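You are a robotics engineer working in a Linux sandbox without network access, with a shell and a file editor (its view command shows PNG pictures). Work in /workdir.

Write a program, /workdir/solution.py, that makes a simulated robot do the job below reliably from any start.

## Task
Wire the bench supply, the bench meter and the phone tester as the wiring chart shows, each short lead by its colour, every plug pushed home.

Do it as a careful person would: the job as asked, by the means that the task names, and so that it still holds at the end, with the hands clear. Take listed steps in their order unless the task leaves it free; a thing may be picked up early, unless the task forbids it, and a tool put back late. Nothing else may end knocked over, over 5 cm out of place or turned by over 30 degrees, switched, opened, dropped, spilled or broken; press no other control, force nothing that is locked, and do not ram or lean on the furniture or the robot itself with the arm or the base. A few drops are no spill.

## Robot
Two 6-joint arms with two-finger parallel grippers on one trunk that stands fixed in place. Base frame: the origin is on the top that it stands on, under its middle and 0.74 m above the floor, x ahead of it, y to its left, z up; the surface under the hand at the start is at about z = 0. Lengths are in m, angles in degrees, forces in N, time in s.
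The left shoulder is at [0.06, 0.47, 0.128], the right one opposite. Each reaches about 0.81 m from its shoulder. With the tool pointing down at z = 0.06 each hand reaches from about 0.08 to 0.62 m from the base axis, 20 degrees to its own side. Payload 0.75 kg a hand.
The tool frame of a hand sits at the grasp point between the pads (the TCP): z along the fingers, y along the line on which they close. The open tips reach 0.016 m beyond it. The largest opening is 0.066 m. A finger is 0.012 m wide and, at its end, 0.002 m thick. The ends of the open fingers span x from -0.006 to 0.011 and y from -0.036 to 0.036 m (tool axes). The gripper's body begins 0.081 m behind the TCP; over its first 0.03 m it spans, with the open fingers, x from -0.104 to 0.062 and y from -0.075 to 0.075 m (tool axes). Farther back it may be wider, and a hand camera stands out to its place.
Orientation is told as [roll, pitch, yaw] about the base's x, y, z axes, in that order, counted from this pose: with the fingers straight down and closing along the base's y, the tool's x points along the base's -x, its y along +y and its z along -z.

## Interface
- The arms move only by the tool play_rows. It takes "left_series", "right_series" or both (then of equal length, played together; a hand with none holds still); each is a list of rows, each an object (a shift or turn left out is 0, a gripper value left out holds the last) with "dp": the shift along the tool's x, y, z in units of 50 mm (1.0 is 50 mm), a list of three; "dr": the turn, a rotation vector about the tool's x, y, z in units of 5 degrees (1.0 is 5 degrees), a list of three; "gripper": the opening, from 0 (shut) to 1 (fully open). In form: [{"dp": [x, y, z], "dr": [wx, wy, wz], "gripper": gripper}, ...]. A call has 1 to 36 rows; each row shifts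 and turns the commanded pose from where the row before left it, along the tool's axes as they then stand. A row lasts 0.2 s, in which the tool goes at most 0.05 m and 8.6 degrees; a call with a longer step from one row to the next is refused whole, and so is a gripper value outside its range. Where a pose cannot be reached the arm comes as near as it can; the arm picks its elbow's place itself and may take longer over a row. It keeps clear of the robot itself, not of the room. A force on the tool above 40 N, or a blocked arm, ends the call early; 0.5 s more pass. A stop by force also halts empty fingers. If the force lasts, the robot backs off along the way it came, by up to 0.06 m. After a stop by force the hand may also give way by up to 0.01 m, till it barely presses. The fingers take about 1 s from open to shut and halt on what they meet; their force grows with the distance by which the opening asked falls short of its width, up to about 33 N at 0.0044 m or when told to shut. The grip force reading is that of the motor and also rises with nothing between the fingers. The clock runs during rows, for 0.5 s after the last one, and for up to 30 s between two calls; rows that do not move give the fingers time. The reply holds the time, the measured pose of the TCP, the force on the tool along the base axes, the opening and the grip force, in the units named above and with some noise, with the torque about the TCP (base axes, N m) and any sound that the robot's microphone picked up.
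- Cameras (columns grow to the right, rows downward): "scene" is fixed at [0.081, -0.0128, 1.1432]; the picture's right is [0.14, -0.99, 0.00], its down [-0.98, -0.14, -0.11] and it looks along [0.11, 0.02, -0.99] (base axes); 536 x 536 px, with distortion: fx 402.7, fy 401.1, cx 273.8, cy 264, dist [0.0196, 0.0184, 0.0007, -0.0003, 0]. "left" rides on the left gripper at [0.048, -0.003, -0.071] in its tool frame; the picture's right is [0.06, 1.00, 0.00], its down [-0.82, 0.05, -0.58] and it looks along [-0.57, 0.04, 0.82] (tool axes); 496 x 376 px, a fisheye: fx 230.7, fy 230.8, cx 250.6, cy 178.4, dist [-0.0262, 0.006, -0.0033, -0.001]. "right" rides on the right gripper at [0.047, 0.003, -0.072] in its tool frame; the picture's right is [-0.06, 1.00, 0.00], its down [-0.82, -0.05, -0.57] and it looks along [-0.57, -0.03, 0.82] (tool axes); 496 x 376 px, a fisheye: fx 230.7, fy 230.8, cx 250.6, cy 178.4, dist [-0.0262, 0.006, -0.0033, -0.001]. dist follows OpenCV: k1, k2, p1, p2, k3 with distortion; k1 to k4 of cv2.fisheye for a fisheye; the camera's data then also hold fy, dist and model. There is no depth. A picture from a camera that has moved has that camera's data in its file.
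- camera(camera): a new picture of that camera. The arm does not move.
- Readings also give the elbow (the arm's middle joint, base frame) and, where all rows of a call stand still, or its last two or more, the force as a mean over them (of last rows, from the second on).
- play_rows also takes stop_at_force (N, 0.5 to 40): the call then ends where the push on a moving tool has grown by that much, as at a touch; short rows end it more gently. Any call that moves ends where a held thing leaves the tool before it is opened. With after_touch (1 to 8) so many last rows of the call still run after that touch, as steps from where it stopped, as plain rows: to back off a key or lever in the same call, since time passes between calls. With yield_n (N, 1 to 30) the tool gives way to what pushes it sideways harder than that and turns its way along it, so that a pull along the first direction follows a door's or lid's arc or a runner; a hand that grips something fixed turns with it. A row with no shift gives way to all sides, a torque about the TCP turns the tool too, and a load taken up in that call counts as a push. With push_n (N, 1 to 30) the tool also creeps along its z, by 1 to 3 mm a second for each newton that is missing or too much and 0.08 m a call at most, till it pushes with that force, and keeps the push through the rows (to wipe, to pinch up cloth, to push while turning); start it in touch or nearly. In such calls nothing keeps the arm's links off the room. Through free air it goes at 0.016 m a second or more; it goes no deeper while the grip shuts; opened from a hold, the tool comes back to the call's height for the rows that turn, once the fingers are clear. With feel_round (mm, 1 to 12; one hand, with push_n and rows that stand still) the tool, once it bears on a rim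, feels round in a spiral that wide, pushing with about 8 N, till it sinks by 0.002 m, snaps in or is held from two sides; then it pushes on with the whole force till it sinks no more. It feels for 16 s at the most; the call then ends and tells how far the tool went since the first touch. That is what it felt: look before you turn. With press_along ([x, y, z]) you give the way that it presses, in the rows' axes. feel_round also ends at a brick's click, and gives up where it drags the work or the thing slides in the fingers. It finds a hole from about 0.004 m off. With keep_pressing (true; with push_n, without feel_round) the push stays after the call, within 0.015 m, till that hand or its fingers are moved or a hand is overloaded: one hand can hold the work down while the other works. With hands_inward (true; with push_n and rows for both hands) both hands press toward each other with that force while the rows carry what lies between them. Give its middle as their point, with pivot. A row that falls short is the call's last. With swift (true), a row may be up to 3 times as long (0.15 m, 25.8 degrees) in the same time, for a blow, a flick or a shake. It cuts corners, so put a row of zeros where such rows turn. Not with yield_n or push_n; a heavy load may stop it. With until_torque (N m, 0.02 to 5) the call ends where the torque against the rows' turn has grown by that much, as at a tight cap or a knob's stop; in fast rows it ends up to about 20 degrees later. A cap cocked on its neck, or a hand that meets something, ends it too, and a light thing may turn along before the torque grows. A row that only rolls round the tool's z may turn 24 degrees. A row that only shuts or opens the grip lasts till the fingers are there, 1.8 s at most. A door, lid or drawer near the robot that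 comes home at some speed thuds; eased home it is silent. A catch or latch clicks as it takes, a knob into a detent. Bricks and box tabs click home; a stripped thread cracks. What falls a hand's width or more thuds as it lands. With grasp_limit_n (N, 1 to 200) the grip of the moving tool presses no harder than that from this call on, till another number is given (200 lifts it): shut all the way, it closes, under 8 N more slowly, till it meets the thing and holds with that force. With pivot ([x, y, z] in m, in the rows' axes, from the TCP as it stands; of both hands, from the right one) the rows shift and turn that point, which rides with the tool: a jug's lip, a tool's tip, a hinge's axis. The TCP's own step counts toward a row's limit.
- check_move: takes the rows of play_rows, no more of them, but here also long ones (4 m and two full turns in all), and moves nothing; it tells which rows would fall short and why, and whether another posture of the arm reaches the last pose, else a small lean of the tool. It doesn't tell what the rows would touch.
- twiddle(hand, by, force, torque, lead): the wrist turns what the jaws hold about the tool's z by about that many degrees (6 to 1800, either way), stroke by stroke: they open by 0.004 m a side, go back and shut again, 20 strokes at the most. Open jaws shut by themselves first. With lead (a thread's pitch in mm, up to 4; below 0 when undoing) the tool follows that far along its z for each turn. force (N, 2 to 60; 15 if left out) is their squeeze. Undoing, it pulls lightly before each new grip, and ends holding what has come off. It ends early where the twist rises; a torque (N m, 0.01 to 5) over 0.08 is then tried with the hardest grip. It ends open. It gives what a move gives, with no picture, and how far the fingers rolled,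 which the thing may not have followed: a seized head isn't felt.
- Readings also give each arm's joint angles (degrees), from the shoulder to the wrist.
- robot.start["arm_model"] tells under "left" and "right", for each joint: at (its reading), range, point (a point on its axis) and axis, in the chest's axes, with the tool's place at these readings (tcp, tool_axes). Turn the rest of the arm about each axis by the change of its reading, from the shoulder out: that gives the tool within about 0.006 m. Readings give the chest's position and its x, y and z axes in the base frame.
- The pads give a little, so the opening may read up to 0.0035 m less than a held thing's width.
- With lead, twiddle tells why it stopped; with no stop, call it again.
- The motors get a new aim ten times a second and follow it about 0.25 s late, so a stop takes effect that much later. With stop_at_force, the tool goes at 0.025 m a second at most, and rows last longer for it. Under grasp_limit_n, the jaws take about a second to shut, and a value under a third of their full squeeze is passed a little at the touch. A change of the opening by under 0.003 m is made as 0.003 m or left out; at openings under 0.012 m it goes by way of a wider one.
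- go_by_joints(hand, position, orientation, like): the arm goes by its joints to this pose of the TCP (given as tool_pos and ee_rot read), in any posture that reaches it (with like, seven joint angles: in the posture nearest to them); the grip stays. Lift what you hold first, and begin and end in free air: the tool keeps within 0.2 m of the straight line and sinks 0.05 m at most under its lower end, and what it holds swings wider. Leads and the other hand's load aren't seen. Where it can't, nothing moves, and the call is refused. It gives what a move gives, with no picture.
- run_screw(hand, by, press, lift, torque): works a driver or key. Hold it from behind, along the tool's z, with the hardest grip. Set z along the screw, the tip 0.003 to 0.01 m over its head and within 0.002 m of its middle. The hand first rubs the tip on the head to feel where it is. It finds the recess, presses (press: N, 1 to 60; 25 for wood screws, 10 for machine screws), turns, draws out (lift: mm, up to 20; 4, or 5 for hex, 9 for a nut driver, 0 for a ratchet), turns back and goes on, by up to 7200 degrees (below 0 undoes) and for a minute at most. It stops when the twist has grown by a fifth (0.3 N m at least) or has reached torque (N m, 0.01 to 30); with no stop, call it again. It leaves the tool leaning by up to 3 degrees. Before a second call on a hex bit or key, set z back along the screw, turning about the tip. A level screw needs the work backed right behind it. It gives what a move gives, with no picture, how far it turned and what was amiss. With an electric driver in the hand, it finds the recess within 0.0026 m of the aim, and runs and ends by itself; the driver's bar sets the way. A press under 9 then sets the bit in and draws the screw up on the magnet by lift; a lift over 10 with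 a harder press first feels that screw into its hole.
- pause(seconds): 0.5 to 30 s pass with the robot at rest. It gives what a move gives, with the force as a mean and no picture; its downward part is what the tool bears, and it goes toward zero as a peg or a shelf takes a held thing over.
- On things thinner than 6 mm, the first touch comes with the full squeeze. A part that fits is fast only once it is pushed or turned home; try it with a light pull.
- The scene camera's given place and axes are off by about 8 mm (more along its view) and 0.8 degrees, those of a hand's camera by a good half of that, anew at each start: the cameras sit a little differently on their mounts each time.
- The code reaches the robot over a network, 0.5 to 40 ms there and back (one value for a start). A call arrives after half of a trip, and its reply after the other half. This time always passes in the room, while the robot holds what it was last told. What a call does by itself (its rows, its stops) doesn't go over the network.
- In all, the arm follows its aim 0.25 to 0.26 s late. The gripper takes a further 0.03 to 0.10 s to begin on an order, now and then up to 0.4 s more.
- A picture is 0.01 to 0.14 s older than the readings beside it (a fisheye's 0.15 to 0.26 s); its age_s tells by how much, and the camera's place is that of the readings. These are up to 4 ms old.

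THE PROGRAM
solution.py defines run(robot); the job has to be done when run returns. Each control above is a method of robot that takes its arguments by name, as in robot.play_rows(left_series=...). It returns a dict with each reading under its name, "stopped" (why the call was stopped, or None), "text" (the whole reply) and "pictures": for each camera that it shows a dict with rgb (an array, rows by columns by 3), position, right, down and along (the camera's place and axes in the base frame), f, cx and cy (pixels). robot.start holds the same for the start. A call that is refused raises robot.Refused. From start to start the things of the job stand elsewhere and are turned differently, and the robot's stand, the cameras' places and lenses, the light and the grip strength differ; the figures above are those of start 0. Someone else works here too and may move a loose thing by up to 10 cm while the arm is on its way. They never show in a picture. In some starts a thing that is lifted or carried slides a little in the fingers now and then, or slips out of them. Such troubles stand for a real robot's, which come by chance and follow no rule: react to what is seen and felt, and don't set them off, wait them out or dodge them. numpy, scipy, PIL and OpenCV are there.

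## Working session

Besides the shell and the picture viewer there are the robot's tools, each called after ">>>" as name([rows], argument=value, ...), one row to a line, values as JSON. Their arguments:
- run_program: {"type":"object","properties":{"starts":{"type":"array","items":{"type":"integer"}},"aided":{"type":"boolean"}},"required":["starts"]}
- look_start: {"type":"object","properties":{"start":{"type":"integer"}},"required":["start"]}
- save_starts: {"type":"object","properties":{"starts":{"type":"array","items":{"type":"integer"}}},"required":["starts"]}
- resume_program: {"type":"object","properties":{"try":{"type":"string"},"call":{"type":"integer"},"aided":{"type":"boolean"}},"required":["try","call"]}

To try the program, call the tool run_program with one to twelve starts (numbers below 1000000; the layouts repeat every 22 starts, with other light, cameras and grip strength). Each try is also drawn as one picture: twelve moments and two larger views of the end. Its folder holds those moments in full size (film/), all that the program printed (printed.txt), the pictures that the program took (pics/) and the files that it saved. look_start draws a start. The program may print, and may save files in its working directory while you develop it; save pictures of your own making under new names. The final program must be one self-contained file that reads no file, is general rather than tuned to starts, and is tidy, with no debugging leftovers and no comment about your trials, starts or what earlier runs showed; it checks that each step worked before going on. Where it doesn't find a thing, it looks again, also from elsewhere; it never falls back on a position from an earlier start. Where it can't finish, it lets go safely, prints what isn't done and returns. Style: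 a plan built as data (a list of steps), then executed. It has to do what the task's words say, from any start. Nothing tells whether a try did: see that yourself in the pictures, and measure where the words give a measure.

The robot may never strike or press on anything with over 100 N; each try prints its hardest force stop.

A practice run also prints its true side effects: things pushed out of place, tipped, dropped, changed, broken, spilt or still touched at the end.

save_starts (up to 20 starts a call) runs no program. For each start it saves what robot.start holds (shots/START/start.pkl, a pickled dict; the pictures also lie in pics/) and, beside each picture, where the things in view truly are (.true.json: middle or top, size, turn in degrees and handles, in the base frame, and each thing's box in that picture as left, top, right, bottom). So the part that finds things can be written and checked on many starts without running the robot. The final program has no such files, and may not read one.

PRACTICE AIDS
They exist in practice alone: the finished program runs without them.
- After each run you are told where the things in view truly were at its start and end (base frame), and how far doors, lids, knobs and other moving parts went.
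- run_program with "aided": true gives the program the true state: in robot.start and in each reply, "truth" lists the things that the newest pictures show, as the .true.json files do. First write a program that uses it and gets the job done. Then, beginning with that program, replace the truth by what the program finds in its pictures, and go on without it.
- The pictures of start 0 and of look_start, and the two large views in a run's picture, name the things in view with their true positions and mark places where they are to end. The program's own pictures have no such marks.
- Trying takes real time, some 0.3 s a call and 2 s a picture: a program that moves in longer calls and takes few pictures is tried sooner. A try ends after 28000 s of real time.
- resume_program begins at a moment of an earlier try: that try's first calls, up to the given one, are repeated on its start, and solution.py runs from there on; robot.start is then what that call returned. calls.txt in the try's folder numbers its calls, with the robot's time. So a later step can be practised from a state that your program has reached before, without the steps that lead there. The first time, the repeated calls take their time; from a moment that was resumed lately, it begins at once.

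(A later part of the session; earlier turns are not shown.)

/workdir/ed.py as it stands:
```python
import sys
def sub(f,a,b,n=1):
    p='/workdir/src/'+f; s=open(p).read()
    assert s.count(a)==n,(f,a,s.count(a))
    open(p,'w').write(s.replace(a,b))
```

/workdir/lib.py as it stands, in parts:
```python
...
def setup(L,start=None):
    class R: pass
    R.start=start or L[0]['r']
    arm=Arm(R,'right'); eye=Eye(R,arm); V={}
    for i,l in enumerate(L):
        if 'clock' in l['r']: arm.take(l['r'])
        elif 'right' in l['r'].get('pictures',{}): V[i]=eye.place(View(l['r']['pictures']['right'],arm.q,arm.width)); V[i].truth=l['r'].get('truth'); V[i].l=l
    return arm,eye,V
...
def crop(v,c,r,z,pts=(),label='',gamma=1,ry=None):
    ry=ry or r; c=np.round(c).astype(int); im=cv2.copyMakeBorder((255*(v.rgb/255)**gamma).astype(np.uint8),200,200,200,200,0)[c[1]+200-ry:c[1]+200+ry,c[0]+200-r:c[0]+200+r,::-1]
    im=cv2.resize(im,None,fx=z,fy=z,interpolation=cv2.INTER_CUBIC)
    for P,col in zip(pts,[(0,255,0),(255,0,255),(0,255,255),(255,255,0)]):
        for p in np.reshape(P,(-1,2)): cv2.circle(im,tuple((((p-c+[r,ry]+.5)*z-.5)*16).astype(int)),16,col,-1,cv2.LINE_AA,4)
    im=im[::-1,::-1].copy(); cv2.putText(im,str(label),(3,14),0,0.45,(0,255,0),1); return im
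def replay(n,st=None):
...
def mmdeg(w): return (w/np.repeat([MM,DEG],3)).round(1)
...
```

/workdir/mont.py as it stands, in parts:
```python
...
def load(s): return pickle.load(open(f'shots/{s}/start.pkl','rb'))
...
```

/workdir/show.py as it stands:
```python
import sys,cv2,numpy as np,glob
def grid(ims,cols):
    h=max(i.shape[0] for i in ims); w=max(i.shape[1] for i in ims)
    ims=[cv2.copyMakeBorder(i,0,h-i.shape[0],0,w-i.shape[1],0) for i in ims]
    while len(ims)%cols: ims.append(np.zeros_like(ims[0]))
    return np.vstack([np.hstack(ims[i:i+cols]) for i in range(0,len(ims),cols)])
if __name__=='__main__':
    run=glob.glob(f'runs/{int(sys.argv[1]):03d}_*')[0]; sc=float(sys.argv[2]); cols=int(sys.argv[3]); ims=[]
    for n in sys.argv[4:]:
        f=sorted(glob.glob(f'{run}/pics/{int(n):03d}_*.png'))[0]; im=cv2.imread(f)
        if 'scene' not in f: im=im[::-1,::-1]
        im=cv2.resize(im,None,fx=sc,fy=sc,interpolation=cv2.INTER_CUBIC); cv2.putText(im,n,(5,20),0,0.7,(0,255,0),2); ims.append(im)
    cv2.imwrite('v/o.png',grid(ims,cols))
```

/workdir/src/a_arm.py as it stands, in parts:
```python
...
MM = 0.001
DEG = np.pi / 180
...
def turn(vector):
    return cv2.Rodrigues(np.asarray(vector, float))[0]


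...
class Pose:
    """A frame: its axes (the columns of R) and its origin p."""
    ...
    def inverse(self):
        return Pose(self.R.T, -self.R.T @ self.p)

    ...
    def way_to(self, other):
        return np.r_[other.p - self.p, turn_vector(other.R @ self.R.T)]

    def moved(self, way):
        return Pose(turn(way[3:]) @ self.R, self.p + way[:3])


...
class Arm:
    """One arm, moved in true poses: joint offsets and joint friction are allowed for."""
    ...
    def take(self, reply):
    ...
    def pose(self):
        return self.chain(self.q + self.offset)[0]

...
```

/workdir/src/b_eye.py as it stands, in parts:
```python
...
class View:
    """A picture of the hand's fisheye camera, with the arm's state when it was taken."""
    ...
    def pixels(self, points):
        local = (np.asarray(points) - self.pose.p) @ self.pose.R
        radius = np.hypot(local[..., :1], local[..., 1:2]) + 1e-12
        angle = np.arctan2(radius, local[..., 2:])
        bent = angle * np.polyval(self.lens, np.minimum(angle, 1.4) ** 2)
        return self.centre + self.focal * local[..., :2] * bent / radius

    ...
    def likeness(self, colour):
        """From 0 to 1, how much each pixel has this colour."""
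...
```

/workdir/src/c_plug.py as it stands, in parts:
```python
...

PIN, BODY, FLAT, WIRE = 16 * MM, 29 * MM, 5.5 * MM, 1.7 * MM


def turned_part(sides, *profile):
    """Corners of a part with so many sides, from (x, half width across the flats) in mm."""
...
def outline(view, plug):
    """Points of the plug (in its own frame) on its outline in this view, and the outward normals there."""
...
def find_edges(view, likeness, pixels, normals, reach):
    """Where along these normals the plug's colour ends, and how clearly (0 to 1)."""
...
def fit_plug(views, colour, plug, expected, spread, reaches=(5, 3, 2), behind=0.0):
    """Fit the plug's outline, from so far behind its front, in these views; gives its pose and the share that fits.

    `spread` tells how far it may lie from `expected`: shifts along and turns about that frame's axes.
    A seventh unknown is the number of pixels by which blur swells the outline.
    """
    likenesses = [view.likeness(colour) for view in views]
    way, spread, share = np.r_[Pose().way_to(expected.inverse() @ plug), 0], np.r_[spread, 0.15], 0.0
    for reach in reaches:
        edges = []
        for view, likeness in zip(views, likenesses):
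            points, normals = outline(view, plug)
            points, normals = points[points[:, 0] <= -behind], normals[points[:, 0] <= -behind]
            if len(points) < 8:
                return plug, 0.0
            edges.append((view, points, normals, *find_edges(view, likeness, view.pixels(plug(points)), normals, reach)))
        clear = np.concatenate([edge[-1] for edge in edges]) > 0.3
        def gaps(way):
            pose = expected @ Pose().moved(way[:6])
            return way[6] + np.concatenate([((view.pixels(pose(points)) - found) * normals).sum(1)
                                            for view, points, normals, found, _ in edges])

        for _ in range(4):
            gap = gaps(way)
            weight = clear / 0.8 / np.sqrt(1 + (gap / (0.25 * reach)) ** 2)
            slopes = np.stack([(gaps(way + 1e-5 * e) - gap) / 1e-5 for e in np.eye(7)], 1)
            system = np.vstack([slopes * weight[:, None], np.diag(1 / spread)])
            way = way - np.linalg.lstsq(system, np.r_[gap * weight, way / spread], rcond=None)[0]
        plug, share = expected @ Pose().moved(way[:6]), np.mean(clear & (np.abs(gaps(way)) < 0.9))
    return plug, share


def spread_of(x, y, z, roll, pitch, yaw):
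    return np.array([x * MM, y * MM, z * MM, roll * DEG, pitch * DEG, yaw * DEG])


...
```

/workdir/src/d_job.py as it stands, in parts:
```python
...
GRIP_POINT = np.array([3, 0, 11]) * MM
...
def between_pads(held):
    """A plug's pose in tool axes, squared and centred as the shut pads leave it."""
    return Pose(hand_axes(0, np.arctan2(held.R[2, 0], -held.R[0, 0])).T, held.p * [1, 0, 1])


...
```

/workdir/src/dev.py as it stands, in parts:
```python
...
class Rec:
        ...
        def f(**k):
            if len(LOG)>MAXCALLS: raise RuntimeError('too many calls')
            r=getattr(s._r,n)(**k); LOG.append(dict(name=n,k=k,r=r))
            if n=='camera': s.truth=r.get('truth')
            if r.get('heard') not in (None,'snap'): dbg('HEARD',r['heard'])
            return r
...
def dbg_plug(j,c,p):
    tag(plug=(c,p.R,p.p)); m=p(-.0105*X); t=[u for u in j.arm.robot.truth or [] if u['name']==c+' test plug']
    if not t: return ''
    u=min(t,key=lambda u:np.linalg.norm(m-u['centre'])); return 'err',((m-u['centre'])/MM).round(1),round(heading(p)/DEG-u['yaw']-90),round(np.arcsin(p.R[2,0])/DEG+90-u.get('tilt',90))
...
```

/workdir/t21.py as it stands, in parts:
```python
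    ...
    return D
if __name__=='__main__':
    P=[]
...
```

```bash
cd /workdir && cat > en.sh <<'EOF'
# sh en.sh RUN START from to
awk -v a=$3 -v b=$4 '$1>=a && $1<=b' runs/$(printf %03d $1)_start$2/out.txt | grep ' settled \| touch \| try \| ring \| == \| push \|TROUBLE\| feel ' | sed 's/settled/s/; s/touch/t/; s/ try / /' | awk '{ if ($2=="push") {n++; if (n<7) printf " P%s%s,%s,%s", $3,$5,$6,$7} else if ($2=="ring"||$2=="=="||$2=="TROUBLE") {n=0; printf "\n%s ", $0} else printf "%s ", substr($0,length($1)+2) }'; echo
EOF
sh en.sh 12 6 40 460; sh en.sh 12 6 1300 1440; sh en.sh 12 1 40 330
```

```text
46 == red plug home in meter A 
69 ring [0. 0.2 0.] s [-1.5 0. 0.3] t [1.9 0.2 0.4] 3 [3.2 -0.1 0.1]  P5.0[-11.5,0.1,0.3 P5.7[-11.1,0.,0.4 P7.3[-8.1,-0.1,0.2 P6.4[-7.6,-0.1,0. P7.9[-7.2,-0.2,0.1 P9.5[-6.5,-0.,0.1
100 == red plug home in supply + 
123 ring [-0.6 0.4 0.] s [-2.3 -0.1 0.4] t [2.2 -0. 0.3] 3 [2.6 -0.6 0.1]  P5.0[-12.1,-0.3,-0.4 P5.1[-11.3,-0.1,-0.3 P6.4[-10.6,-0.2,-0.3 P7.7[-8.3,-0.2,0. P7.4[-7.6,0.,0. P8.7[-6.4,-0.2,-0.2
148 == black plug home in supply - 
173 ring [0. 0.3 0.] s [-1.6 0.3 0.4] t [1.7 -0.2 0.1] 3 [2.2 -0.3 0.3] 6 [3.4 -0.5 0.1]  P5.0[-11.9,-0.1,0.4 P6.2[-10.1,-0.3,0.3 P6.5[-8.9,-0.4,0.4 P7.3[-8.3,-0.1,0.4 P8.7[-7.8,-0.1,0.4 P10.1[-6.9,-0.2,0.4
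198 == black plug home in tester - 
251 ring [0.2 0.2 0.] s [-1.7 0.1 0.4] t [0.7 0.2 0.2] 3 [1.4 0.1 0.6] 6 [2.4 -0.2 0.7] s [-2.2 -0.2 -0.1] t [1.7 -0.1 0.6] 3 [2. -0. 0.6] 6 [3.5 -0. 0.7]  P5.0[-12.,0.4,0.7 P6.7[-10.2,0.3,0.8 P7.0[-9.2,0.3,0.7 P7.9[-8.7,0.4,0.7 P9.4[-7.8,0.3,0.8 P10.5[-6.7,0.4,0.6
297 == blue plug home in tester ID 
323 ring [0.3 -0.4 0.] s [-1.2 0.3 0.3] t [1.1 0. 0.9] 3 [1.8 -0.2 0.8] 6 [2.7 -0.7 0.7]  P5.0[-12.8,-0.4,0.1 P6.8[-12.1,-0.3,-0. P8.1[-10.9,-1.1,-0. P8.9[-10.1,-1.5,-0.1 P10.0[-8.7,-2.1,-0. P10.6[-7.,-3.4,0.
386 == blue plug home in supply ID 
414 ring [0. 0.2 0.] s [-2.3 0.1 0.4] t [1.2 0.1 0.5] 3 [2.1 -0.2 0.6] 6 [2.7 -0.3 0.8]  P5.0[-12.5,0.2,0.5 P6.3[-12.1,0.2,0.6 P7.8[-10.5,-0.,1. P8.3[-9.3,-0.1,0.7 P9.0[-8.6,0.2,1. P10.3[-8.5,0.2,1.
442 == yellow plug home in tester + 
s [-1. -0.8 3.7] t [0.2 -0.8 2.4] 3 [0.2 -0.8 2.3] 6 [0.1 -0.9 2.6] s [-1.8 0.2 3.] t [0. -0.2 3.] 3 [0.1 -0.1 3.1] 6 [0.1 -0.2 3.3] 
1329 ring [-0.7 -0.3 0.] s [-2.1 -0.1 -2.1] t [0.8 -0.4 -2.4] 3 [0.6 -1. -2.2] 6 [0.7 -1. -1.9] s [-2.3 -0.1 -2.5] t [0.6 -0.9 -2.1] 3 [0.8 -1.1 -1.9] 6 [0.9 -1.2 -1.7] 
1357 TROUBLE the pin does not find the hole 
1361 == yellow plug home in tester + 
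1389 ring [0.8 0.1 0.] s [-2.2 -0.3 0.2] t [-0.5 -0.2 -0.2] 3 [0.5 -0.1 0.5] 6 [1. -0.5 0.8] s [-2.4 0.1 0.2] t [0.8 0. 0.9] 3 [1. -0.4 0.9] 6 [0.9 -0.6 1.1] 
1412 ring [-0.4 0.1 0.] s [-2.3 -0.1 1.2] t [0.9 -0.4 1.3] 3 [1.1 -0.6 1.5] 6 [1.1 -0.6 1.5] s [-2.6 0.1 1.2] 

43 == red plug home in meter A 
67 ring [0.4 -0. 0.] s [-2.3 -0.3 0.3] t [1.6 -0.2 0.2] 3 [2.1 -0.2 -0.] 6 [2.6 -0.1 -0.4] s [-1.8 -0.2 0.1] t [1.8 0.3 0.2] 3 [2.7 -0. -0.1]  P5.0[-11.5,-0.7,-0.3 P5.7[-11.2,-0.7,-0.2 P7.3[-10.5,-0.9,-0.3 P8.6[-7.6,-1.1,-0.1 P7.7[-7.,-1.1,-0.3 P9.1[-6.4,-1.4,-0.1
100 == red plug home in supply + 
124 ring [-0.1 0.7 0.] s [-1.5 -0.3 0.5] t [1.1 -0.1 -0.1] 3 [1.2 -0.1 -0.1] 6 [1.2 -0.1 -0.] s [-2.1 0.1 -0.1] t [1.3 0.2 0.3] 3 [1.3 0.2 0.2] 6 [1.4 0.2 0.3] 
137 ring [0.1 0.1 0.] s [-1.9 0.1 1.3] t [1.3 -0.3 0.8] 3 [1.4 -0.4 0.6] 6 [1.4 -0.5 0.6] s [-0.8 -0.2 1.] t [1.4 0.3 0.9] 3 [1.4 0.2 1.] 6 [1.4 0.2 1.] 
160 ring [-0.1 -0. 0.] s [-1.5 -0.3 -0.5] t [1.5 0.1 -0.4] 3 [1.4 0.1 -0.5] 6 [1.5 0.1 -0.6] s [-2. -0.1 -0.6] t [1.3 1.5 -0.6] 3 [1.3 1.5 -0.6] 6 [1.3 1.5 -0.6] 
182 ring [0.4 0.3 0.] s [-1.5 0.7 0.4] t [1.1 1.1 0.3] 3 [1. 0.8 0.4] 6 [1. 0.8 0.3] s [-1.2 1. 0.] t [1.1 1. 0.5] 3 [1. 1.1 0.4] 6 [1.1 1.1 0.4] 
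200 ring [-0.2 -0.5 0.] s [-1.1 -1.2 0.4] t [1.2 -0.4 0.] 3 [1.2 -0.5 -0.] 6 [1.2 -0.6 0.] s [-2. -0.9 0.3] t [1.3 -0.7 -0.1] 3 [1.3 -0.7 -0.2] 6 [1.3 -0.7 -0.2] 
216 ring [-0.3 0.2 0.] s [-1.4 -0.3 2.1] t [1.5 0.1 2.] 3 [1.5 0.1 2.] 6 [1.7 0.1 2.] s [-1. -0.1 2.] t [1.7 0. 1.9] 3 [1.7 0. 1.8] 6 [1.8 -0.1 1.8] 
244 ring [0.7 0.1 0.] s [-1.9 -0.2 -1.3] t [0.9 0. -1.9] 3 [1.5 -0.3 -2.3] 6 [2.2 -0.5 -3.1] s [-1.1 -0.2 -1.6] t [1.3 0. -1.6] 3 [1.9 -0.9 -2.5] 6 [2.3 -0.8 -3.] 
265 ring [-0.4 -0. 0.] 
265 TROUBLE the plug lies badly in the fingers 
269 == red plug home in supply + 
292 ring [-0.3 0.7 0.] s [-1.9 0.1 0.5] t [1.6 -0.3 0.4] 3 [2.6 -0.2 -0.5]  P5.0[-11.4,0.5,-0.7 P4.7[-11.1,0.6,-0.7 P6.5[-8.9,0.4,-0.4 P6.2[-7.9,0.5,-0.3 P7.2[-7.5,0.3,-0.3 P8.8[-7.2,0.3,-0.6
321 == black plug home in tester - 
```

```bash
cd /workdir && grep ' held \| examine ' runs/012_start1/out.txt | awk '$1>100 && $1<300' | cut -c1-130; sh en.sh 12 6 1440 1500; python3 - <<'EOF'
from lib import *
ims=[]
for st,ks in ((1,[124,182,244,292]),(6,[414,467,554,1389])):
    L,V,T=replay(12,st)
    for k in ks:
        v=V[k]; t=[u for u in v.truth if u['name']==v.colour+' test plug']; u=min(t,key=lambda u:np.linalg.norm(v.plug.p-u['centre']))
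        print(st,k,{a:u[a] for a in u if a not in('name',)},mmdeg(Pose().way_to(v.plug)),v.width,(v.plug.inverse()@v.tool)(GRIP_POINT).round(4))
        ims.append(crop(v,v.pixels(v.plug(0*X)),32,5,[v.pixels(v.plug(outline(v,v.plug)[0])),v.pixels(v.plug(PIN*X))],f'{st} {k}',.7,48))
cv2.imwrite('v/o.png',grid(ims,4))
EOF
```

```text
112 examine red 2 1.0 [283.3 -300.4 5.5 2.9 -0.3 -62.7] ('err', ([-2.5, -2.1, -0.3]), 0, 0)
121 held 0.94 False [-1. 0.2 -0. 0.2 0.8 -0.3] ('err', ([-2.3, -0.8, 1.1]), 0, -1)
124 held 0.75 False [0.8 -0. 0. -0.4 -1.4 -0.5] ('err', ([-1.8, -2.1, 1.6]), -1, -16)
137 held 0.77 False [0.2 -0. 0. -0.4 -1.2 -0.1] ('err', ([-0.7, -2.1, 1.2]), -1, -14)
160 held 0.81 False [0.1 -0.1 0. -0.4 -1. -0.1] ('err', ([-0.7, -1.9, 1.1]), 0, -13)
182 held 0.81 False [0. -0. 0. -0.4 -0.9 0.] ('err', ([-1.1, -1.6, 0.5]), -1, -12)
200 held 0.83 False [0. -0. 0. -0.3 -0.8 0.] ('err', ([-1. , -2.5, 0.9]), -1, -12)
216 held 0.87 False [-0. -0. 0. -0.2 -0.8 -0.] ('err', ([-1.1, -1.7, 0.3]), -1, -11)
244 held 0.91 False [-0. 0. 0. -0.2 -0.8 0.] ('err', ([-0.4, -2.3, -0.1]), 0, -10)
265 held 0.88 False [-0.1 -0. 0. -0.3 -0.8 0.] ('err', ([-1.5, -2.1, 0.6]), -1, -9)
281 examine red 2 1.0 [319.1 -141.9 6.1 1.9 1.3 -12.3] ('err', ([-2.2, -1.6, 0.4]), 0, -1)
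289 held 0.93 False [0.1 0.2 0. -0.2 -0.8 -0.4] ('err', ([-1.5, -1.1, 1.2]), 0, -3)
292 held 0.94 False [0.1 -0.1 0. -0.3 -0.5 -0.1] ('err', ([-1.6, -1.8, -0.3]), -1, -3)
t [1.3 -0.8 0.9] 3 [1.4 -0.7 1.2] 6 [1.2 -0.9 1.4] 
1445 ring [-0. 0.1 0.] s [-1.9 -0.5 -0.1] t [1.8 -0.7 -0.2] 3 [2.1 -0.4 0.4] 6 [2.2 -0.5 0.5] s [-2.3 -0.2 -0.4] t [1.1 0.1 -0.8] 3 [1.8 -0.4 -0.3] 6 [2.6 -0.3 0.3]  P5.0[-13.5,-0.9,0.3 P7.0[-13.5,-0.8,0.5 P9.0[-13.,-0.2,0.8 P10.5[-12.9,-0.3,0.9 P12.4[-11.8,-0.2,1.3 P13.3[-11.1,-0.3,1.7
1495 == yellow plug home in meter COM 
1 124 {'centre': [0.363, -0.136, 0.03], 'size': [0.011, 0.011, 0.053], 'yaw': -90.0, 'tilt': 107, 'foot_top_z': [0.017, 0.043]} [ 371.7 -138.3   31.8   -0.2   -1.2   -1. ] 0.0103 [-0.014  -0.0004  0.0007]
1 182 {'centre': [0.367, -0.135, 0.032], 'size': [0.011, 0.011, 0.053], 'yaw': -89.0, 'tilt': 103, 'foot_top_z': [0.02, 0.043]} [ 376.4 -136.7   32.6   -0.    -0.8   -0.2] 0.0103 [-0.0142 -0.0004  0.0014]
1 244 {'centre': [0.365, -0.134, 0.033], 'size': [0.011, 0.011, 0.053], 'yaw': -90.0, 'tilt': 101, 'foot_top_z': [0.022, 0.043]} [ 375.1 -136.4   33.     0.1   -0.7   -0.4] 0.0103 [-0.0142 -0.0004  0.0019]
1 292 {'centre': [0.362, -0.137, 0.031], 'size': [0.011, 0.011, 0.053], 'yaw': -90.0, 'tilt': 93, 'foot_top_z': [0.023, 0.038]} [ 370.9 -138.9   30.8   -0.5   -0.3   -0.8] 0.0103 [-0.0134 -0.0003  0.0014]
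6 414 {'centre': [0.365, -0.2, 0.032], 'size': [0.011, 0.011, 0.053], 'yaw': -90.0, 'tilt': 93, 'foot_top_z': [0.025, 0.039]} [ 364.9 -190.9   33.4    0.6   -0.7    0.8] 0.0102 [-0.0107 -0.0003  0.001 ]
6 467 {'centre': [0.362, -0.29, 0.032], 'size': [0.011, 0.011, 0.053], 'yaw': -90.0, 'tilt': 91, 'foot_top_z': [0.026, 0.039]} [ 364.9 -281.2   32.5    0.    -0.2    0.8] 0.0102 [-0.013  -0.0002  0.0013]
6 554 {'centre': [0.366, -0.291, 0.034], 'size': [0.011, 0.011, 0.053], 'yaw': -90.0, 'tilt': 91, 'foot_top_z': [0.028, 0.041]} [ 369.1 -281.8   34.3    0.3   -0.5    0.4] 0.0102 [-0.0129 -0.0002  0.0012]
6 1389 {'centre': [0.361, -0.291, 0.033], 'size': [0.011, 0.011, 0.053], 'yaw': -90.0, 'tilt': 91, 'foot_top_z': [0.027, 0.04]} [ 364.1 -282.6   33.1   -0.5   -0.4    0.8] 0.0102 [-0.0136 -0.0001  0.0015]
```

View /workdir/v/o.png

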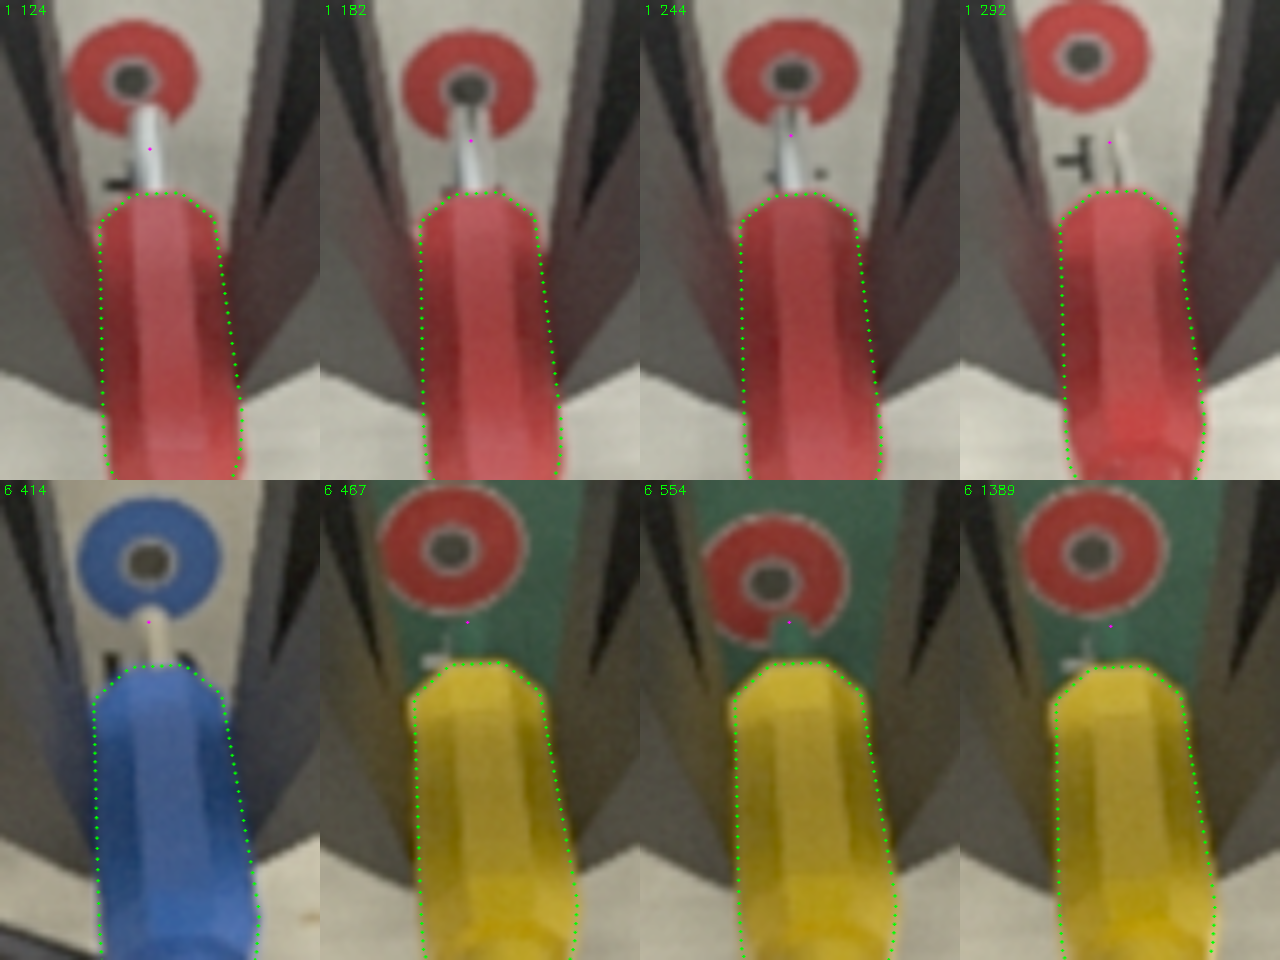

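```bash
cd /workdir && cat > t30.py <<'EOF'
from lib import *
import os
if not os.path.exists('held.pkl'):
    D=[]
    for n,st in [(11,0),(11,2),(12,1),(12,6),(12,7),(12,12),(12,16),(12,17)]:
        L,V,T=replay(n,st); prev=None; c=0
        for k,l in T:
            if ' examine ' in l: ex=V[k].plug if hasattr(V[k],'plug') else None; c=0
            if ' grasp ' in l:
                class R: pass
                R.start=L[0]['r']; arm=Arm(R,'right'); arm.offset=next(x['cal'] for x in L if 'cal' in x)[0]; arm.take(L[k+1]['r']); held0=between_pads(arm.pose.inverse()@ex)
            if l.split()[1]=='held':
                v=V[k]; c+=1
                if c>3: continue
                t=[u for u in v.truth if u['name']==v.colour+' test plug']; u=min(t,key=lambda u:np.linalg.norm(v.plug.p-u['centre']))
                D.append(dict(n=n,st=st,k=k,pic=v.l['r']['pictures']['right'],q=v.q,width=v.width,tool=(v.tool.R,v.tool.p),pose=(v.pose.R,v.pose.p),colour=v.colour,held=(held0.R,held0.p),u=u))
    pickle.dump(D,open('held.pkl','wb'))
D=pickle.load(open('held.pkl','rb'))
def mk(d):
    v=View(d['pic'],d['q'],d['width']); v.tool=Pose(*d['tool']); v.pose=Pose(*d['pose']); return v
if __name__=='__main__':
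  for d in D:
    v=mk(d); held=Pose(*d['held']); e=v.tool@held
    pit=lambda p:np.arcsin(p.R[2,0])/DEG
    p0,s0=fit_plug([v],d['colour'],e,e,spread_of(1,.7,.08,1.5,1,1))
    pivot=Pose(p=held.inverse()(GRIP_POINT))
    fits=[fit_plug([v],d['colour'],e@pivot@Pose(turn(Y*a*DEG))@pivot.inverse(),e,spread_of(4,.7,4,1.5,15,1),(8,5,3,2)) for a in (0,-14)]
    p1,s1=max(fits,key=lambda f:f[1])
    tr=d['u'].get('tilt',90)-90
    print(d['st'],d['k'],d['colour'][:3],'true %3d exp %5.1f tight %5.1f %.2f free %5.1f %.2f'%(tr,pit(e)-tr,pit(p0)-tr,s0,pit(p1)-tr,s1),((e@pivot).inverse()(p1(pivot.p))/MM).round(1)[[0,2]])
EOF
python3 t30.py
```

```text
0 63 red true   0 exp   0.9 tight  -0.2 0.94 free  -3.1 0.96 [-2.2  2.5]
0 66 red true   0 exp   1.2 tight   0.6 0.92 free  -2.1 0.95 [-2.2  2.7]
0 90 red true   0 exp  -0.1 tight  -1.0 0.97 free  -3.3 0.96 [-2.1  2.1]
0 93 red true   1 exp  -0.5 tight  -1.1 0.93 free  -3.4 0.94 [-2.2  2.2]
0 153 red true   0 exp  -2.4 tight  -2.7 0.84 free  -3.1 0.83 [-0.7 -0.1]
0 156 red true   2 exp  -1.9 tight  -2.3 0.89 free  -3.0 0.89 [-0.8  0.1]
0 222 bla true   0 exp   0.8 tight  -0.1 0.62 free  -2.2 0.65 [-1.1  1.5]
0 225 bla true   0 exp   0.9 tight   0.2 0.53 free  -2.1 0.54 [-1.3  1.8]
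0 280 bla true   0 exp   1.2 tight   0.1 0.64 free  -2.0 0.67 [-1.   1.4]
0 283 bla true   0 exp   1.4 tight   0.4 0.61 free  -1.9 0.63 [-1.2  1.6]
0 331 blu true  -1 exp   1.2 tight   0.1 0.92 free  -2.6 0.93 [-2.   2.5]
0 334 blu true   0 exp   1.2 tight   0.5 0.91 free  -2.1 0.92 [-1.8  2.5]
0 380 blu true  -3 exp  -1.6 tight  -2.1 0.77 free  -2.7 0.77 [-0.7  0.3]
0 383 blu true   3 exp  -2.7 tight  -3.0 0.96 free  -3.3 0.96 [-0.5  0.1]
0 425 yel true   0 exp  -1.8 tight  -2.2 0.75 free  -3.9 0.74 [-2.4  1.5]
0 428 yel true   1 exp  -1.0 tight  -1.0 0.95 free  -2.3 0.97 [-1.8  1.2]
0 483 yel true  -1 exp  -0.2 tight  -1.0 0.93 free  -2.8 0.95 [-1.   1.4]
0 486 yel true   3 exp  -2.1 tight  -1.5 0.94 free  -1.8 0.92 [-0.7  0.7]
0 509 yel true   2 exp  -2.5 tight  -2.0 0.90 free  -2.2 0.90 [-0.5  0.6]
0 563 yel true  13 exp  -1.4 tight  -0.9 0.92 free  -2.6 0.90 [-2.3  2.3]
0 566 yel true   1 exp  -2.0 tight  -1.3 0.98 free  -3.3 0.97 [-2.6  2.6]
0 586 yel true   1 exp  -2.5 tight  -2.2 0.89 free  -3.2 0.93 [-2.3  2.3]
2 66 red true   0 exp  -0.1 tight  -0.6 0.93 free  -3.4 0.97 [-2.1  2.4]
2 69 red true   0 exp   0.1 tight  -0.3 0.95 free  -2.7 0.96 [-1.7  2. ]
2 121 red true  -1 exp   0.0 tight  -1.2 0.86 free  -3.1 0.93 [-1.6  1.3]
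2 124 red true   1 exp   0.4 tight  -0.7 0.91 free  -2.9 0.94 [-1.8  1.5]
2 174 bla true   0 exp  -0.0 tight  -0.5 0.63 free  -1.6 0.63 [-0.5  0.9]
2 177 bla true   1 exp  -0.2 tight  -0.7 0.63 free  -2.1 0.64 [-0.6  1. ]
2 225 bla true   0 exp   0.0 tight  -0.2 0.62 free  -1.8 0.64 [-1.3  1.4]
2 228 bla true   0 exp  -0.1 tight  -0.2 0.65 free  -1.9 0.65 [-1.6  1.7]
2 287 blu true   0 exp   1.2 tight  -0.3 0.94 free  -2.7 0.96 [-1.9  1.7]
2 290 blu true   0 exp   1.6 tight   0.5 0.91 free  -2.0 0.93 [-1.9  1.8]
2 335 blu true   0 exp   0.5 tight  -0.5 0.96 free  -2.9 0.96 [-2.  2.]
2 338 blu true   0 exp   1.0 tight   0.2 0.90 free  -2.3 0.94 [-2.2  2.1]
2 384 yel true   0 exp   0.4 tight  -0.6 0.95 free  -2.7 0.95 [-1.7  1.8]
2 387 yel true   0 exp   0.8 tight   0.1 0.97 free  -2.1 0.96 [-1.8  2. ]
2 439 yel true   0 exp  -0.8 tight  -1.6 0.87 free  -3.4 0.87 [-1.4  1.3]
2 442 yel true   1 exp  -0.2 tight  -0.7 0.98 free  -2.4 0.98 [-1.3  1.3]
1 64 red true   2 exp  -3.0 tight  -2.4 0.97 free  -3.7 0.99 [-1.5  1.6]
1 67 red true   2 exp  -2.5 tight  -1.7 0.97 free  -2.9 0.94 [-1.5  1.9]
1 121 red true  -1 exp  -0.4 tight  -1.2 0.94 free  -2.7 0.97 [-2.   1.1]
1 124 red true  17 exp -16.4 tight -15.2 0.75 free  -3.5 0.93 [-1.1 -1.4]
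1 137 red true  15 exp -15.7 tight -14.4 0.76 free  -3.8 0.95 [-1.2 -1.1]
1 289 red true   2 exp  -3.6 tight  -2.7 0.93 free  -2.9 0.93 [-0.9  0.8]
1 292 red true   3 exp  -4.1 tight  -3.3 0.94 free  -3.3 0.93 [-1.   0.9]
1 341 bla true   0 exp   0.0 tight  -0.1 0.63 free  -1.6 0.63 [-1.5  1.2]
1 344 bla true   0 exp   0.1 tight   0.2 0.60 free  -1.6 0.64 [-1.8  1.6]
1 367 bla true   0 exp   0.3 tight   0.3 0.62 free  -1.4 0.63 [-1.7  1.6]
1 447 bla true   0 exp  -0.6 tight  -0.8 0.62 free  -2.0 0.64 [-1.1  1. ]
1 450 bla true   0 exp   0.2 tight  -0.0 0.60 free  -1.4 0.64 [-1.2  1.2]
1 494 blu true   7 exp  -7.7 tight  -6.7 0.82 free  -3.2 0.96 [-1.2  0.5]
1 497 blu true   6 exp  -7.3 tight  -6.4 0.84 free  -2.5 0.96 [-1.4  0.8]
1 521 blu true   6 exp  -7.7 tight  -6.7 0.86 free  -2.4 0.95 [-1.2  0.7]
1 633 blu true   0 exp  -0.0 tight  -0.2 0.93 free  -2.6 0.96 [-2.3  2.3]
1 636 blu true   0 exp   0.1 tight   0.2 0.95 free  -2.2 0.96 [-2.4  2.5]
1 707 blu true   0 exp  -1.2 tight  -1.2 0.84 free  -2.8 0.87 [-1.6  1.6]
1 710 blu true   1 exp  -0.9 tight  -0.7 0.82 free  -2.5 0.83 [-2.1  2. ]
1 770 yel true   0 exp  -1.4 tight  -1.6 0.94 free  -3.2 0.92 [-1.5  1.5]
1 773 yel true   2 exp  -1.7 tight  -1.5 0.95 free  -3.0 0.94 [-1.5  1.8]
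1 852 yel true   0 exp  -1.5 tight  -1.6 0.93 free  -2.6 0.94 [-1.3  1. ]
1 855 yel true  14 exp -13.9 tight -12.7 0.82 free  -3.2 0.98 [-1.5 -0.4]
1 888 yel true  12 exp -13.3 tight -11.9 0.82 free  -2.6 0.99 [-1.4 -0.6]
1 920 yel true   3 exp   0.8 tight  -0.1 0.93 free  -2.4 0.91 [-2.1  1.7]
1 923 yel true   0 exp   0.8 tight   0.1 0.98 free  -1.8 0.95 [-2.   1.8]
6 66 red true   0 exp  -1.5 tight  -1.4 0.91 free  -2.3 0.93 [-0.6  1.2]
6 69 red true   1 exp  -1.4 tight  -1.1 0.93 free  -2.1 0.91 [-0.6  1.4]
6 120 red true  -1 exp  -1.0 tight  -1.1 0.92 free  -2.8 0.94 [-1.9  1.8]
6 123 red true   1 exp  -1.1 tight  -1.5 0.94 free  -3.1 0.92 [-1.9  1.8]
6 170 bla true   0 exp  -1.6 tight  -1.5 0.67 free  -1.8 0.68 [-0.8  0.2]
6 173 bla true   2 exp  -2.0 tight  -1.8 0.64 free  -1.9 0.64 [-0.7  0.2]
6 248 bla true   0 exp  -0.9 tight  -1.7 0.63 free  -2.5 0.62 [-0.8  0.5]
6 251 bla true   1 exp  -0.2 tight  -0.7 0.62 free  -1.4 0.62 [-0.6  0.3]
6 320 blu true   0 exp   0.7 tight  -0.5 0.86 free  -3.6 0.87 [-2.3  3. ]
6 323 blu true   0 exp   1.1 tight   0.8 0.88 free  -2.1 0.90 [-2.3  3.2]
6 411 blu true   1 exp  -2.7 tight  -3.1 0.81 free  -3.4 0.81 [-0.9  0.2]
6 414 blu true   3 exp  -2.1 tight  -2.0 0.90 free  -2.2 0.90 [-0.8  0.1]
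6 464 yel true   0 exp   0.3 tight  -0.8 0.97 free  -2.9 0.95 [-2.  2.]
6 467 yel true   1 exp   0.3 tight  -0.3 0.85 free  -2.5 0.88 [-1.8  2. ]
6 494 yel true   1 exp   0.5 tight  -0.1 0.90 free  -2.0 0.88 [-1.7  1.9]
6 769 yel true  -2 exp  -0.1 tight  -1.2 0.93 free  -3.5 0.91 [-1.8  2.2]
6 772 yel true   1 exp   0.3 tight  -0.2 0.84 free  -2.3 0.86 [-1.3  2. ]
6 803 yel true   1 exp   0.5 tight  -0.1 0.78 free  -2.2 0.80 [-1.4  2. ]
6 1087 yel true  -2 exp  -0.0 tight  -0.7 0.88 free  -3.4 0.93 [-2.3  2.6]
6 1090 yel true   0 exp   0.9 tight   0.6 0.83 free  -1.8 0.89 [-1.8  2.4]
6 1117 yel true   1 exp   0.1 tight  -0.3 0.85 free  -2.6 0.86 [-1.8  2.4]
6 1386 yel true  -2 exp  -1.0 tight  -1.3 0.92 free  -3.3 0.94 [-1.8  2.1]
6 1389 yel true   1 exp  -0.7 tight  -0.5 0.81 free  -1.9 0.83 [-1.1  1.6]
6 1412 yel true   1 exp  -0.5 tight  -0.5 0.82 free  -2.0 0.84 [-1.1  1.7]
7 66 red true   0 exp  -0.4 tight  -0.6 0.97 free  -2.0 0.97 [-1.1  1.3]
7 69 red true   1 exp  -1.1 tight  -0.9 0.88 free  -2.2 0.88 [-1.   1.3]
7 121 red true  -4 exp  -0.9 tight  -1.8 0.92 free  -3.6 0.91 [-1.4  1. ]
7 124 red true   1 exp  -0.1 tight  -0.7 0.94 free  -2.1 0.92 [-1.2  0.7]
7 211 bla true   0 exp  -0.3 tight  -0.5 0.61 free  -1.7 0.62 [-1.   0.9]
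7 214 bla true   0 exp  -0.1 tight  -0.2 0.59 free  -1.2 0.61 [-1.   0.9]
7 268 bla true   0 exp  -1.3 tight  -1.5 0.62 free  -2.3 0.62 [-1.2  0.5]
7 271 bla true   2 exp  -1.3 tight  -1.4 0.65 free  -2.2 0.65 [-1.2  0.6]
7 287 bla true   2 exp  -1.4 tight  -1.6 0.56 free  -2.4 0.55 [-1.2  0.5]
7 337 blu true   0 exp   0.6 tight   0.1 0.97 free  -1.8 0.99 [-1.6  1.7]
7 340 blu true   0 exp   0.7 tight   0.5 0.96 free  -1.5 0.93 [-1.6  1.8]
7 415 blu true   0 exp  -0.8 tight  -0.7 0.95 free  -2.5 0.94 [-1.9  1.8]
7 418 blu true   1 exp  -1.2 tight  -0.9 0.93 free  -2.6 0.93 [-1.8  1.7]
7 466 yel true   0 exp  -0.3 tight  -0.9 0.85 free  -2.5 0.85 [-1.1  1.1]
7 469 yel true   1 exp  -0.3 tight  -0.7 0.89 free  -1.6 0.87 [-0.6  0.8]
7 516 yel true   0 exp   0.9 tight   0.2 0.98 free  -2.1 0.97 [-1.8  1.9]
7 519 yel true   0 exp   1.0 tight   0.8 0.91 free  -1.4 0.88 [-1.9  1.9]
12 68 red true   0 exp  -1.0 tight  -1.0 0.90 free  -2.7 0.90 [-1.6  1.6]
12 71 red true   1 exp  -0.8 tight  -0.6 0.94 free  -2.3 0.89 [-1.7  1.8]
12 115 red true   0 exp  -0.9 tight  -1.3 0.95 free  -3.4 0.96 [-1.9  1.9]
12 118 red true   1 exp  -1.0 tight  -1.4 0.88 free  -3.3 0.91 [-1.7  1.8]
12 189 bla true   0 exp  -0.7 tight  -0.8 0.65 free  -1.6 0.65 [-0.7  0.7]
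12 192 bla true   0 exp  -0.3 tight  -0.2 0.58 free  -1.1 0.59 [-0.8  0.8]
12 238 bla true   0 exp  -0.3 tight  -0.5 0.60 free  -1.6 0.60 [-1.1  1. ]
12 241 bla true   0 exp   0.1 tight   0.1 0.51 free  -1.2 0.51 [-1.6  1.6]
12 297 blu true   0 exp  -0.6 tight  -1.2 0.95 free  -3.5 0.95 [-2.1  2.3]
12 300 blu true   1 exp  -0.8 tight  -1.1 0.95 free  -3.3 0.92 [-1.9  2.2]
12 325 blu true   1 exp  -0.2 tight  -0.4 0.96 free  -2.6 0.92 [-2.   2.3]
12 527 yel true   0 exp  -0.4 tight  -1.1 0.88 free  -3.3 0.82 [-2.2  2. ]
12 530 yel true   1 exp  -0.6 tight  -0.7 0.76 free  -2.7 0.77 [-1.8  1.8]
12 581 yel true   0 exp  -1.6 tight  -1.5 0.91 free  -2.6 0.91 [-1.7  1.1]
12 584 yel true   1 exp  -1.5 tight  -1.1 0.94 free  -2.3 0.94 [-1.9  1.3]
16 65 red true   0 exp  -0.1 tight  -0.2 0.91 free  -2.4 0.92 [-1.7  2.4]
16 68 red true   4 exp  -3.9 tight  -3.6 0.84 free  -2.0 0.89 [-1.6  2.2]
16 94 red true   4 exp  -4.2 tight  -4.1 0.84 free  -2.4 0.89 [-1.5  2. ]
16 206 red true   0 exp  -0.9 tight  -0.8 0.90 free  -2.5 0.93 [-1.6  2.1]
16 209 red true   1 exp  -1.1 tight  -0.9 0.91 free  -2.8 0.90 [-1.8  2.3]
16 224 red true   1 exp  -1.2 tight  -0.9 0.85 free  -2.7 0.86 [-1.7  2.2]
16 295 bla true   0 exp  -0.6 tight  -0.5 0.62 free  -1.9 0.62 [-1.3  1.4]
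16 298 bla true   0 exp  -0.3 tight  -0.1 0.53 free  -1.5 0.55 [-1.5  1.7]
16 319 bla true   0 exp  -0.2 tight  -0.1 0.57 free  -1.4 0.60 [-1.4  1.6]
16 582 blu true   0 exp  -0.8 tight  -0.8 0.71 free  -3.3 0.73 [-2.2  2.5]
16 585 blu true   0 exp  -0.1 tight   0.2 0.78 free  -1.8 0.81 [-1.9  2.3]
16 629 yel true   0 exp  -1.0 tight  -1.1 0.93 free  -2.8 0.92 [-1.6  2. ]
16 632 yel true   1 exp  -1.2 tight  -0.6 0.89 free  -2.0 0.90 [-1.4  2. ]
16 748 blu true  -1 exp  -0.9 tight  -1.1 0.77 free  -2.6 0.75 [-1.1  1.6]
16 751 blu true   1 exp  -0.6 tight  -0.4 0.87 free  -2.0 0.90 [-1.2  1.9]
16 775 blu true   0 exp   0.1 tight   0.3 0.87 free  -1.1 0.90 [-1.2  1.8]
17 69 red true   0 exp  -2.4 tight  -2.2 0.94 free  -3.2 0.93 [-1.3  1. ]
17 72 red true   2 exp  -2.5 tight  -2.1 0.94 free  -3.1 0.93 [-1.1  0.9]
17 141 red true   0 exp  -1.2 tight  -1.8 0.94 free  -2.9 0.91 [-1.7  1. ]
17 144 red true   1 exp  -0.8 tight  -1.3 0.94 free  -2.6 0.93 [-1.8  1.1]
17 197 bla true   0 exp  -0.4 tight  -0.3 0.64 free  -1.8 0.64 [-1.3  1.4]
17 200 bla true   1 exp  -1.4 tight  -1.2 0.63 free  -2.5 0.61 [-1.2  1.2]
17 284 bla true   0 exp  -3.3 tight  -2.6 0.65 free  -2.8 0.65 [-1.   0.3]
17 287 bla true   2 exp  -3.0 tight  -2.2 0.67 free  -2.4 0.64 [-0.9  0.2]
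17 364 blu true   0 exp  -2.2 tight  -1.8 0.84 free  -2.3 0.86 [-1.6  0.6]
```

```bash
cd /workdir && cat > t31.py <<'EOF'
from t30 import *
import collections
def go(show=True):
  R=collections.defaultdict(list); S=[]
  for d in D[::2]:
    tr=d['u'].get('tilt',90)-90
    if d['colour']=='black' or abs(tr)>3: continue
    v=mk(d); held=Pose(*d['held']); e=v.tool@held
    pit=lambda p:np.arcsin(p.R[2,0])/DEG
    e=e@Pose(turn(Y*(pit(e)-tr)*DEG))
    p,s=fit_plug([v],d['colour'],e,e,spread_of(2,.7,.05,1.5,.05,1))
    P,N=outline(v,p); px=v.pixels(p(P)); f,c=find_edges(v,v.likeness(d['colour']),px,N,2)
    g=((f-px)*N).sum(1)*np.linalg.norm(p(P)-v.pose.p,axis=1)/v.focal[0]/MM
    for a,n,gg,cc in zip(P/MM,N,g,c):
        if cc>.3: R[(int(round(-a[0]/3)*3),'side' if abs(n[0])>.85 else 'diag' if abs(n[0])>.4 else 'end')].append(gg)
    S.append(e.inverse()(p.p)/MM)
  for k in sorted(R): 
    if len(R[k])>25: print(k,len(R[k]),np.round(np.median(R[k]),2),end=' | ')
  print(np.mean(S,0).round(2),np.std(S,0).round(2))
go()
ims=[]
for i in (11,36,42):
    d=D[i]; v=mk(d); e=v.tool@Pose(*d['held']); p,s=fit_plug([v],d['colour'],e,e,spread_of(2,.7,.05,1.5,.05,1))
    ims.append(crop(v,v.pixels(p(-.022*X)),30,7,[v.pixels(p(outline(v,p)[0]))],i,.7,52))
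cv2.imwrite('v/o.png',grid(ims,3))
EOF
python3 t31.py
```

```text
(0, 'diag') 504 0.07 | (0, 'end') 280 0.04 | (0, 'side') 137 0.23 | (3, 'side') 281 0.27 | (6, 'side') 214 0.2 | (9, 'side') 224 0.08 | (12, 'side') 225 0.14 | (15, 'side') 251 0.21 | (18, 'side') 230 0.28 | (21, 'side') 261 0.29 | (24, 'side') 300 0.25 | (27, 'side') 611 0.07 | (30, 'diag') 136 0.1 | (30, 'side') 94 0.06 | (33, 'side') 312 0.11 | (36, 'diag') 230 -0.02 | (36, 'side') 267 0.16 | [0.14 0.11 0.  ] [0.45 0.11 0.  ]
```

View /workdir/v/o.png

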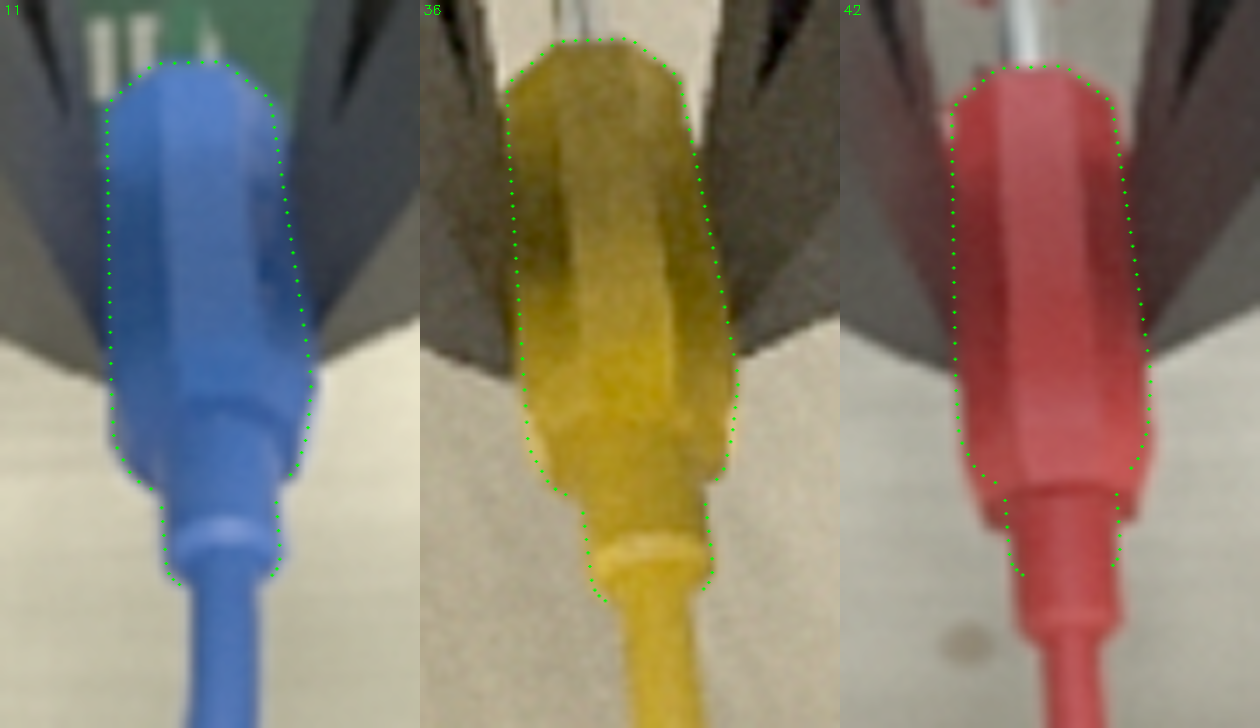

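```bash
cd /workdir && cat > /tmp/e2.py <<'EOF'
import sys; sys.path.insert(0,'/workdir')
from ed import sub
sub('c_plug.py','''shifts along and turns about that frame's axes.''','''shifts along and turns about its axes, at mid-body.''')
sub('c_plug.py','''    way, spread, share = np.r_[Pose().way_to(expected.inverse() @ plug), 0], np.r_[spread, 0.15], 0.0
''','''    way = np.r_[Pose().way_to((expected @ MID_BODY).inverse() @ plug @ MID_BODY), 0]
    spread, share = np.r_[spread, 0.15], 0.0

    def pose_at(way):
        return expected @ MID_BODY @ Pose().moved(way[:6]) @ MID_BODY.inverse()

''')
sub('c_plug.py','''            pose = expected @ Pose().moved(way[:6])
''','''            pose = pose_at(way)
''')
sub('c_plug.py','plug, share = expected @ Pose().moved(way[:6]), np','plug, share = pose_at(way), np')
sub('c_plug.py','''1.7 * MM

''','''1.7 * MM
MID_BODY = Pose(p=-BODY / 2 * X)

''')
EOF
python3 /tmp/e2.py; cat > t32.py <<'EOF'
from t30 import *
pit=lambda p:np.arcsin(p.R[2,0])/DEG
for sz,sp,reach in ((.05,10,(8,5,3,2)),(.15,10,(8,5,3,2))):
  E=[];t=time.time()
  for d in D:
    v=mk(d); held=Pose(*d['held']); e=v.tool@held; tr=d['u'].get('tilt',90)-90
    fits=[fit_plug([v],d['colour'],e@MID_BODY@Pose(turn(Y*a*DEG))@MID_BODY.inverse(),e,spread_of(2,.7,sz,1.5,sp,1),reach) for a in (0,-14)]
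    p,s=max(fits,key=lambda f:f[1])
    E.append((d['colour']=='black',tr,pit(p)-tr,pit(e)-tr,s,*((e@MID_BODY).inverse()((p@MID_BODY).p)/MM)[[0,2]],d['st'],d['k']))
  E=np.array(E)
  for b in (0,1):
    m=(E[:,0]==b)&(np.abs(E[:,3])<5); print(sz,b,m.sum(),E[m,2:7].mean(0).round(2),E[m,2:7].std(0).round(2),'min share',E[m,4].min().round(2),'corr',np.corrcoef(E[m,2],E[m,3])[0,1].round(2))
  print(E[np.abs(E[:,3])>=3.8][:,1:].round(1),time.time()-t)
EOF
python3 t32.py
```

```text
0.05 0 105 [-0.62 -0.72  0.9   0.03  0.  ] [0.96 1.23 0.05 0.41 0.  ] min share 0.72 corr 0.56
0.05 1 33 [-0.54 -0.47  0.62 -0.15  0.  ] [0.82 1.01 0.03 0.33 0.  ] min share 0.53 corr 0.8
[[ 17.   -6.9 -16.4   0.9  -2.2  -0.    1.  124. ]
 [ 15.   -6.4 -15.7   0.9  -2.1  -0.    1.  137. ]
 [  3.   -2.3  -4.1   0.9  -0.1   0.    1.  292. ]
 [  7.   -2.8  -7.7   0.9  -0.8   0.    1.  494. ]
 [  6.   -1.6  -7.3   1.   -0.7   0.    1.  497. ]
 [  6.   -1.8  -7.7   1.   -0.7   0.    1.  521. ]
 [ 14.   -4.1 -13.9   1.   -1.9  -0.    1.  855. ]
 [ 12.   -4.4 -13.3   1.   -1.8  -0.    1.  888. ]
 [  4.    0.9  -3.9   0.9   0.4   0.   16.   68. ]
 [  4.    0.2  -4.2   0.9   0.3   0.   16.   94. ]] 6.268581867218018
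0.15 0 105 [-0.67 -0.72  0.9  -0.01  0.04] [0.95 1.23 0.05 0.4  0.02] min share 0.71 corr 0.56
0.15 1 33 [-0.57 -0.47  0.61 -0.17  0.02] [0.81 1.01 0.03 0.32 0.01] min share 0.53 corr 0.8
[[ 17.   -6.8 -16.4   0.9  -2.1  -0.    1.  124. ]
 [ 15.   -6.3 -15.7   0.9  -2.1  -0.    1.  137. ]
 [  3.   -2.3  -4.1   0.9  -0.1   0.    1.  292. ]
 [  7.   -2.8  -7.7   0.9  -0.8   0.    1.  494. ]
 [  6.   -1.6  -7.3   1.   -0.7   0.    1.  497. ]
 [  6.   -1.8  -7.7   1.   -0.7   0.    1.  521. ]
 [ 14.   -4.1 -13.9   1.   -1.9  -0.    1.  855. ]
 [ 12.   -4.4 -13.3   1.   -1.8  -0.    1.  888. ]
 [  4.    0.8  -3.9   0.9   0.3   0.   16.   68. ]
 [  4.    0.1  -4.2   0.9   0.3   0.   16.   94. ]] 6.129934549331665
```

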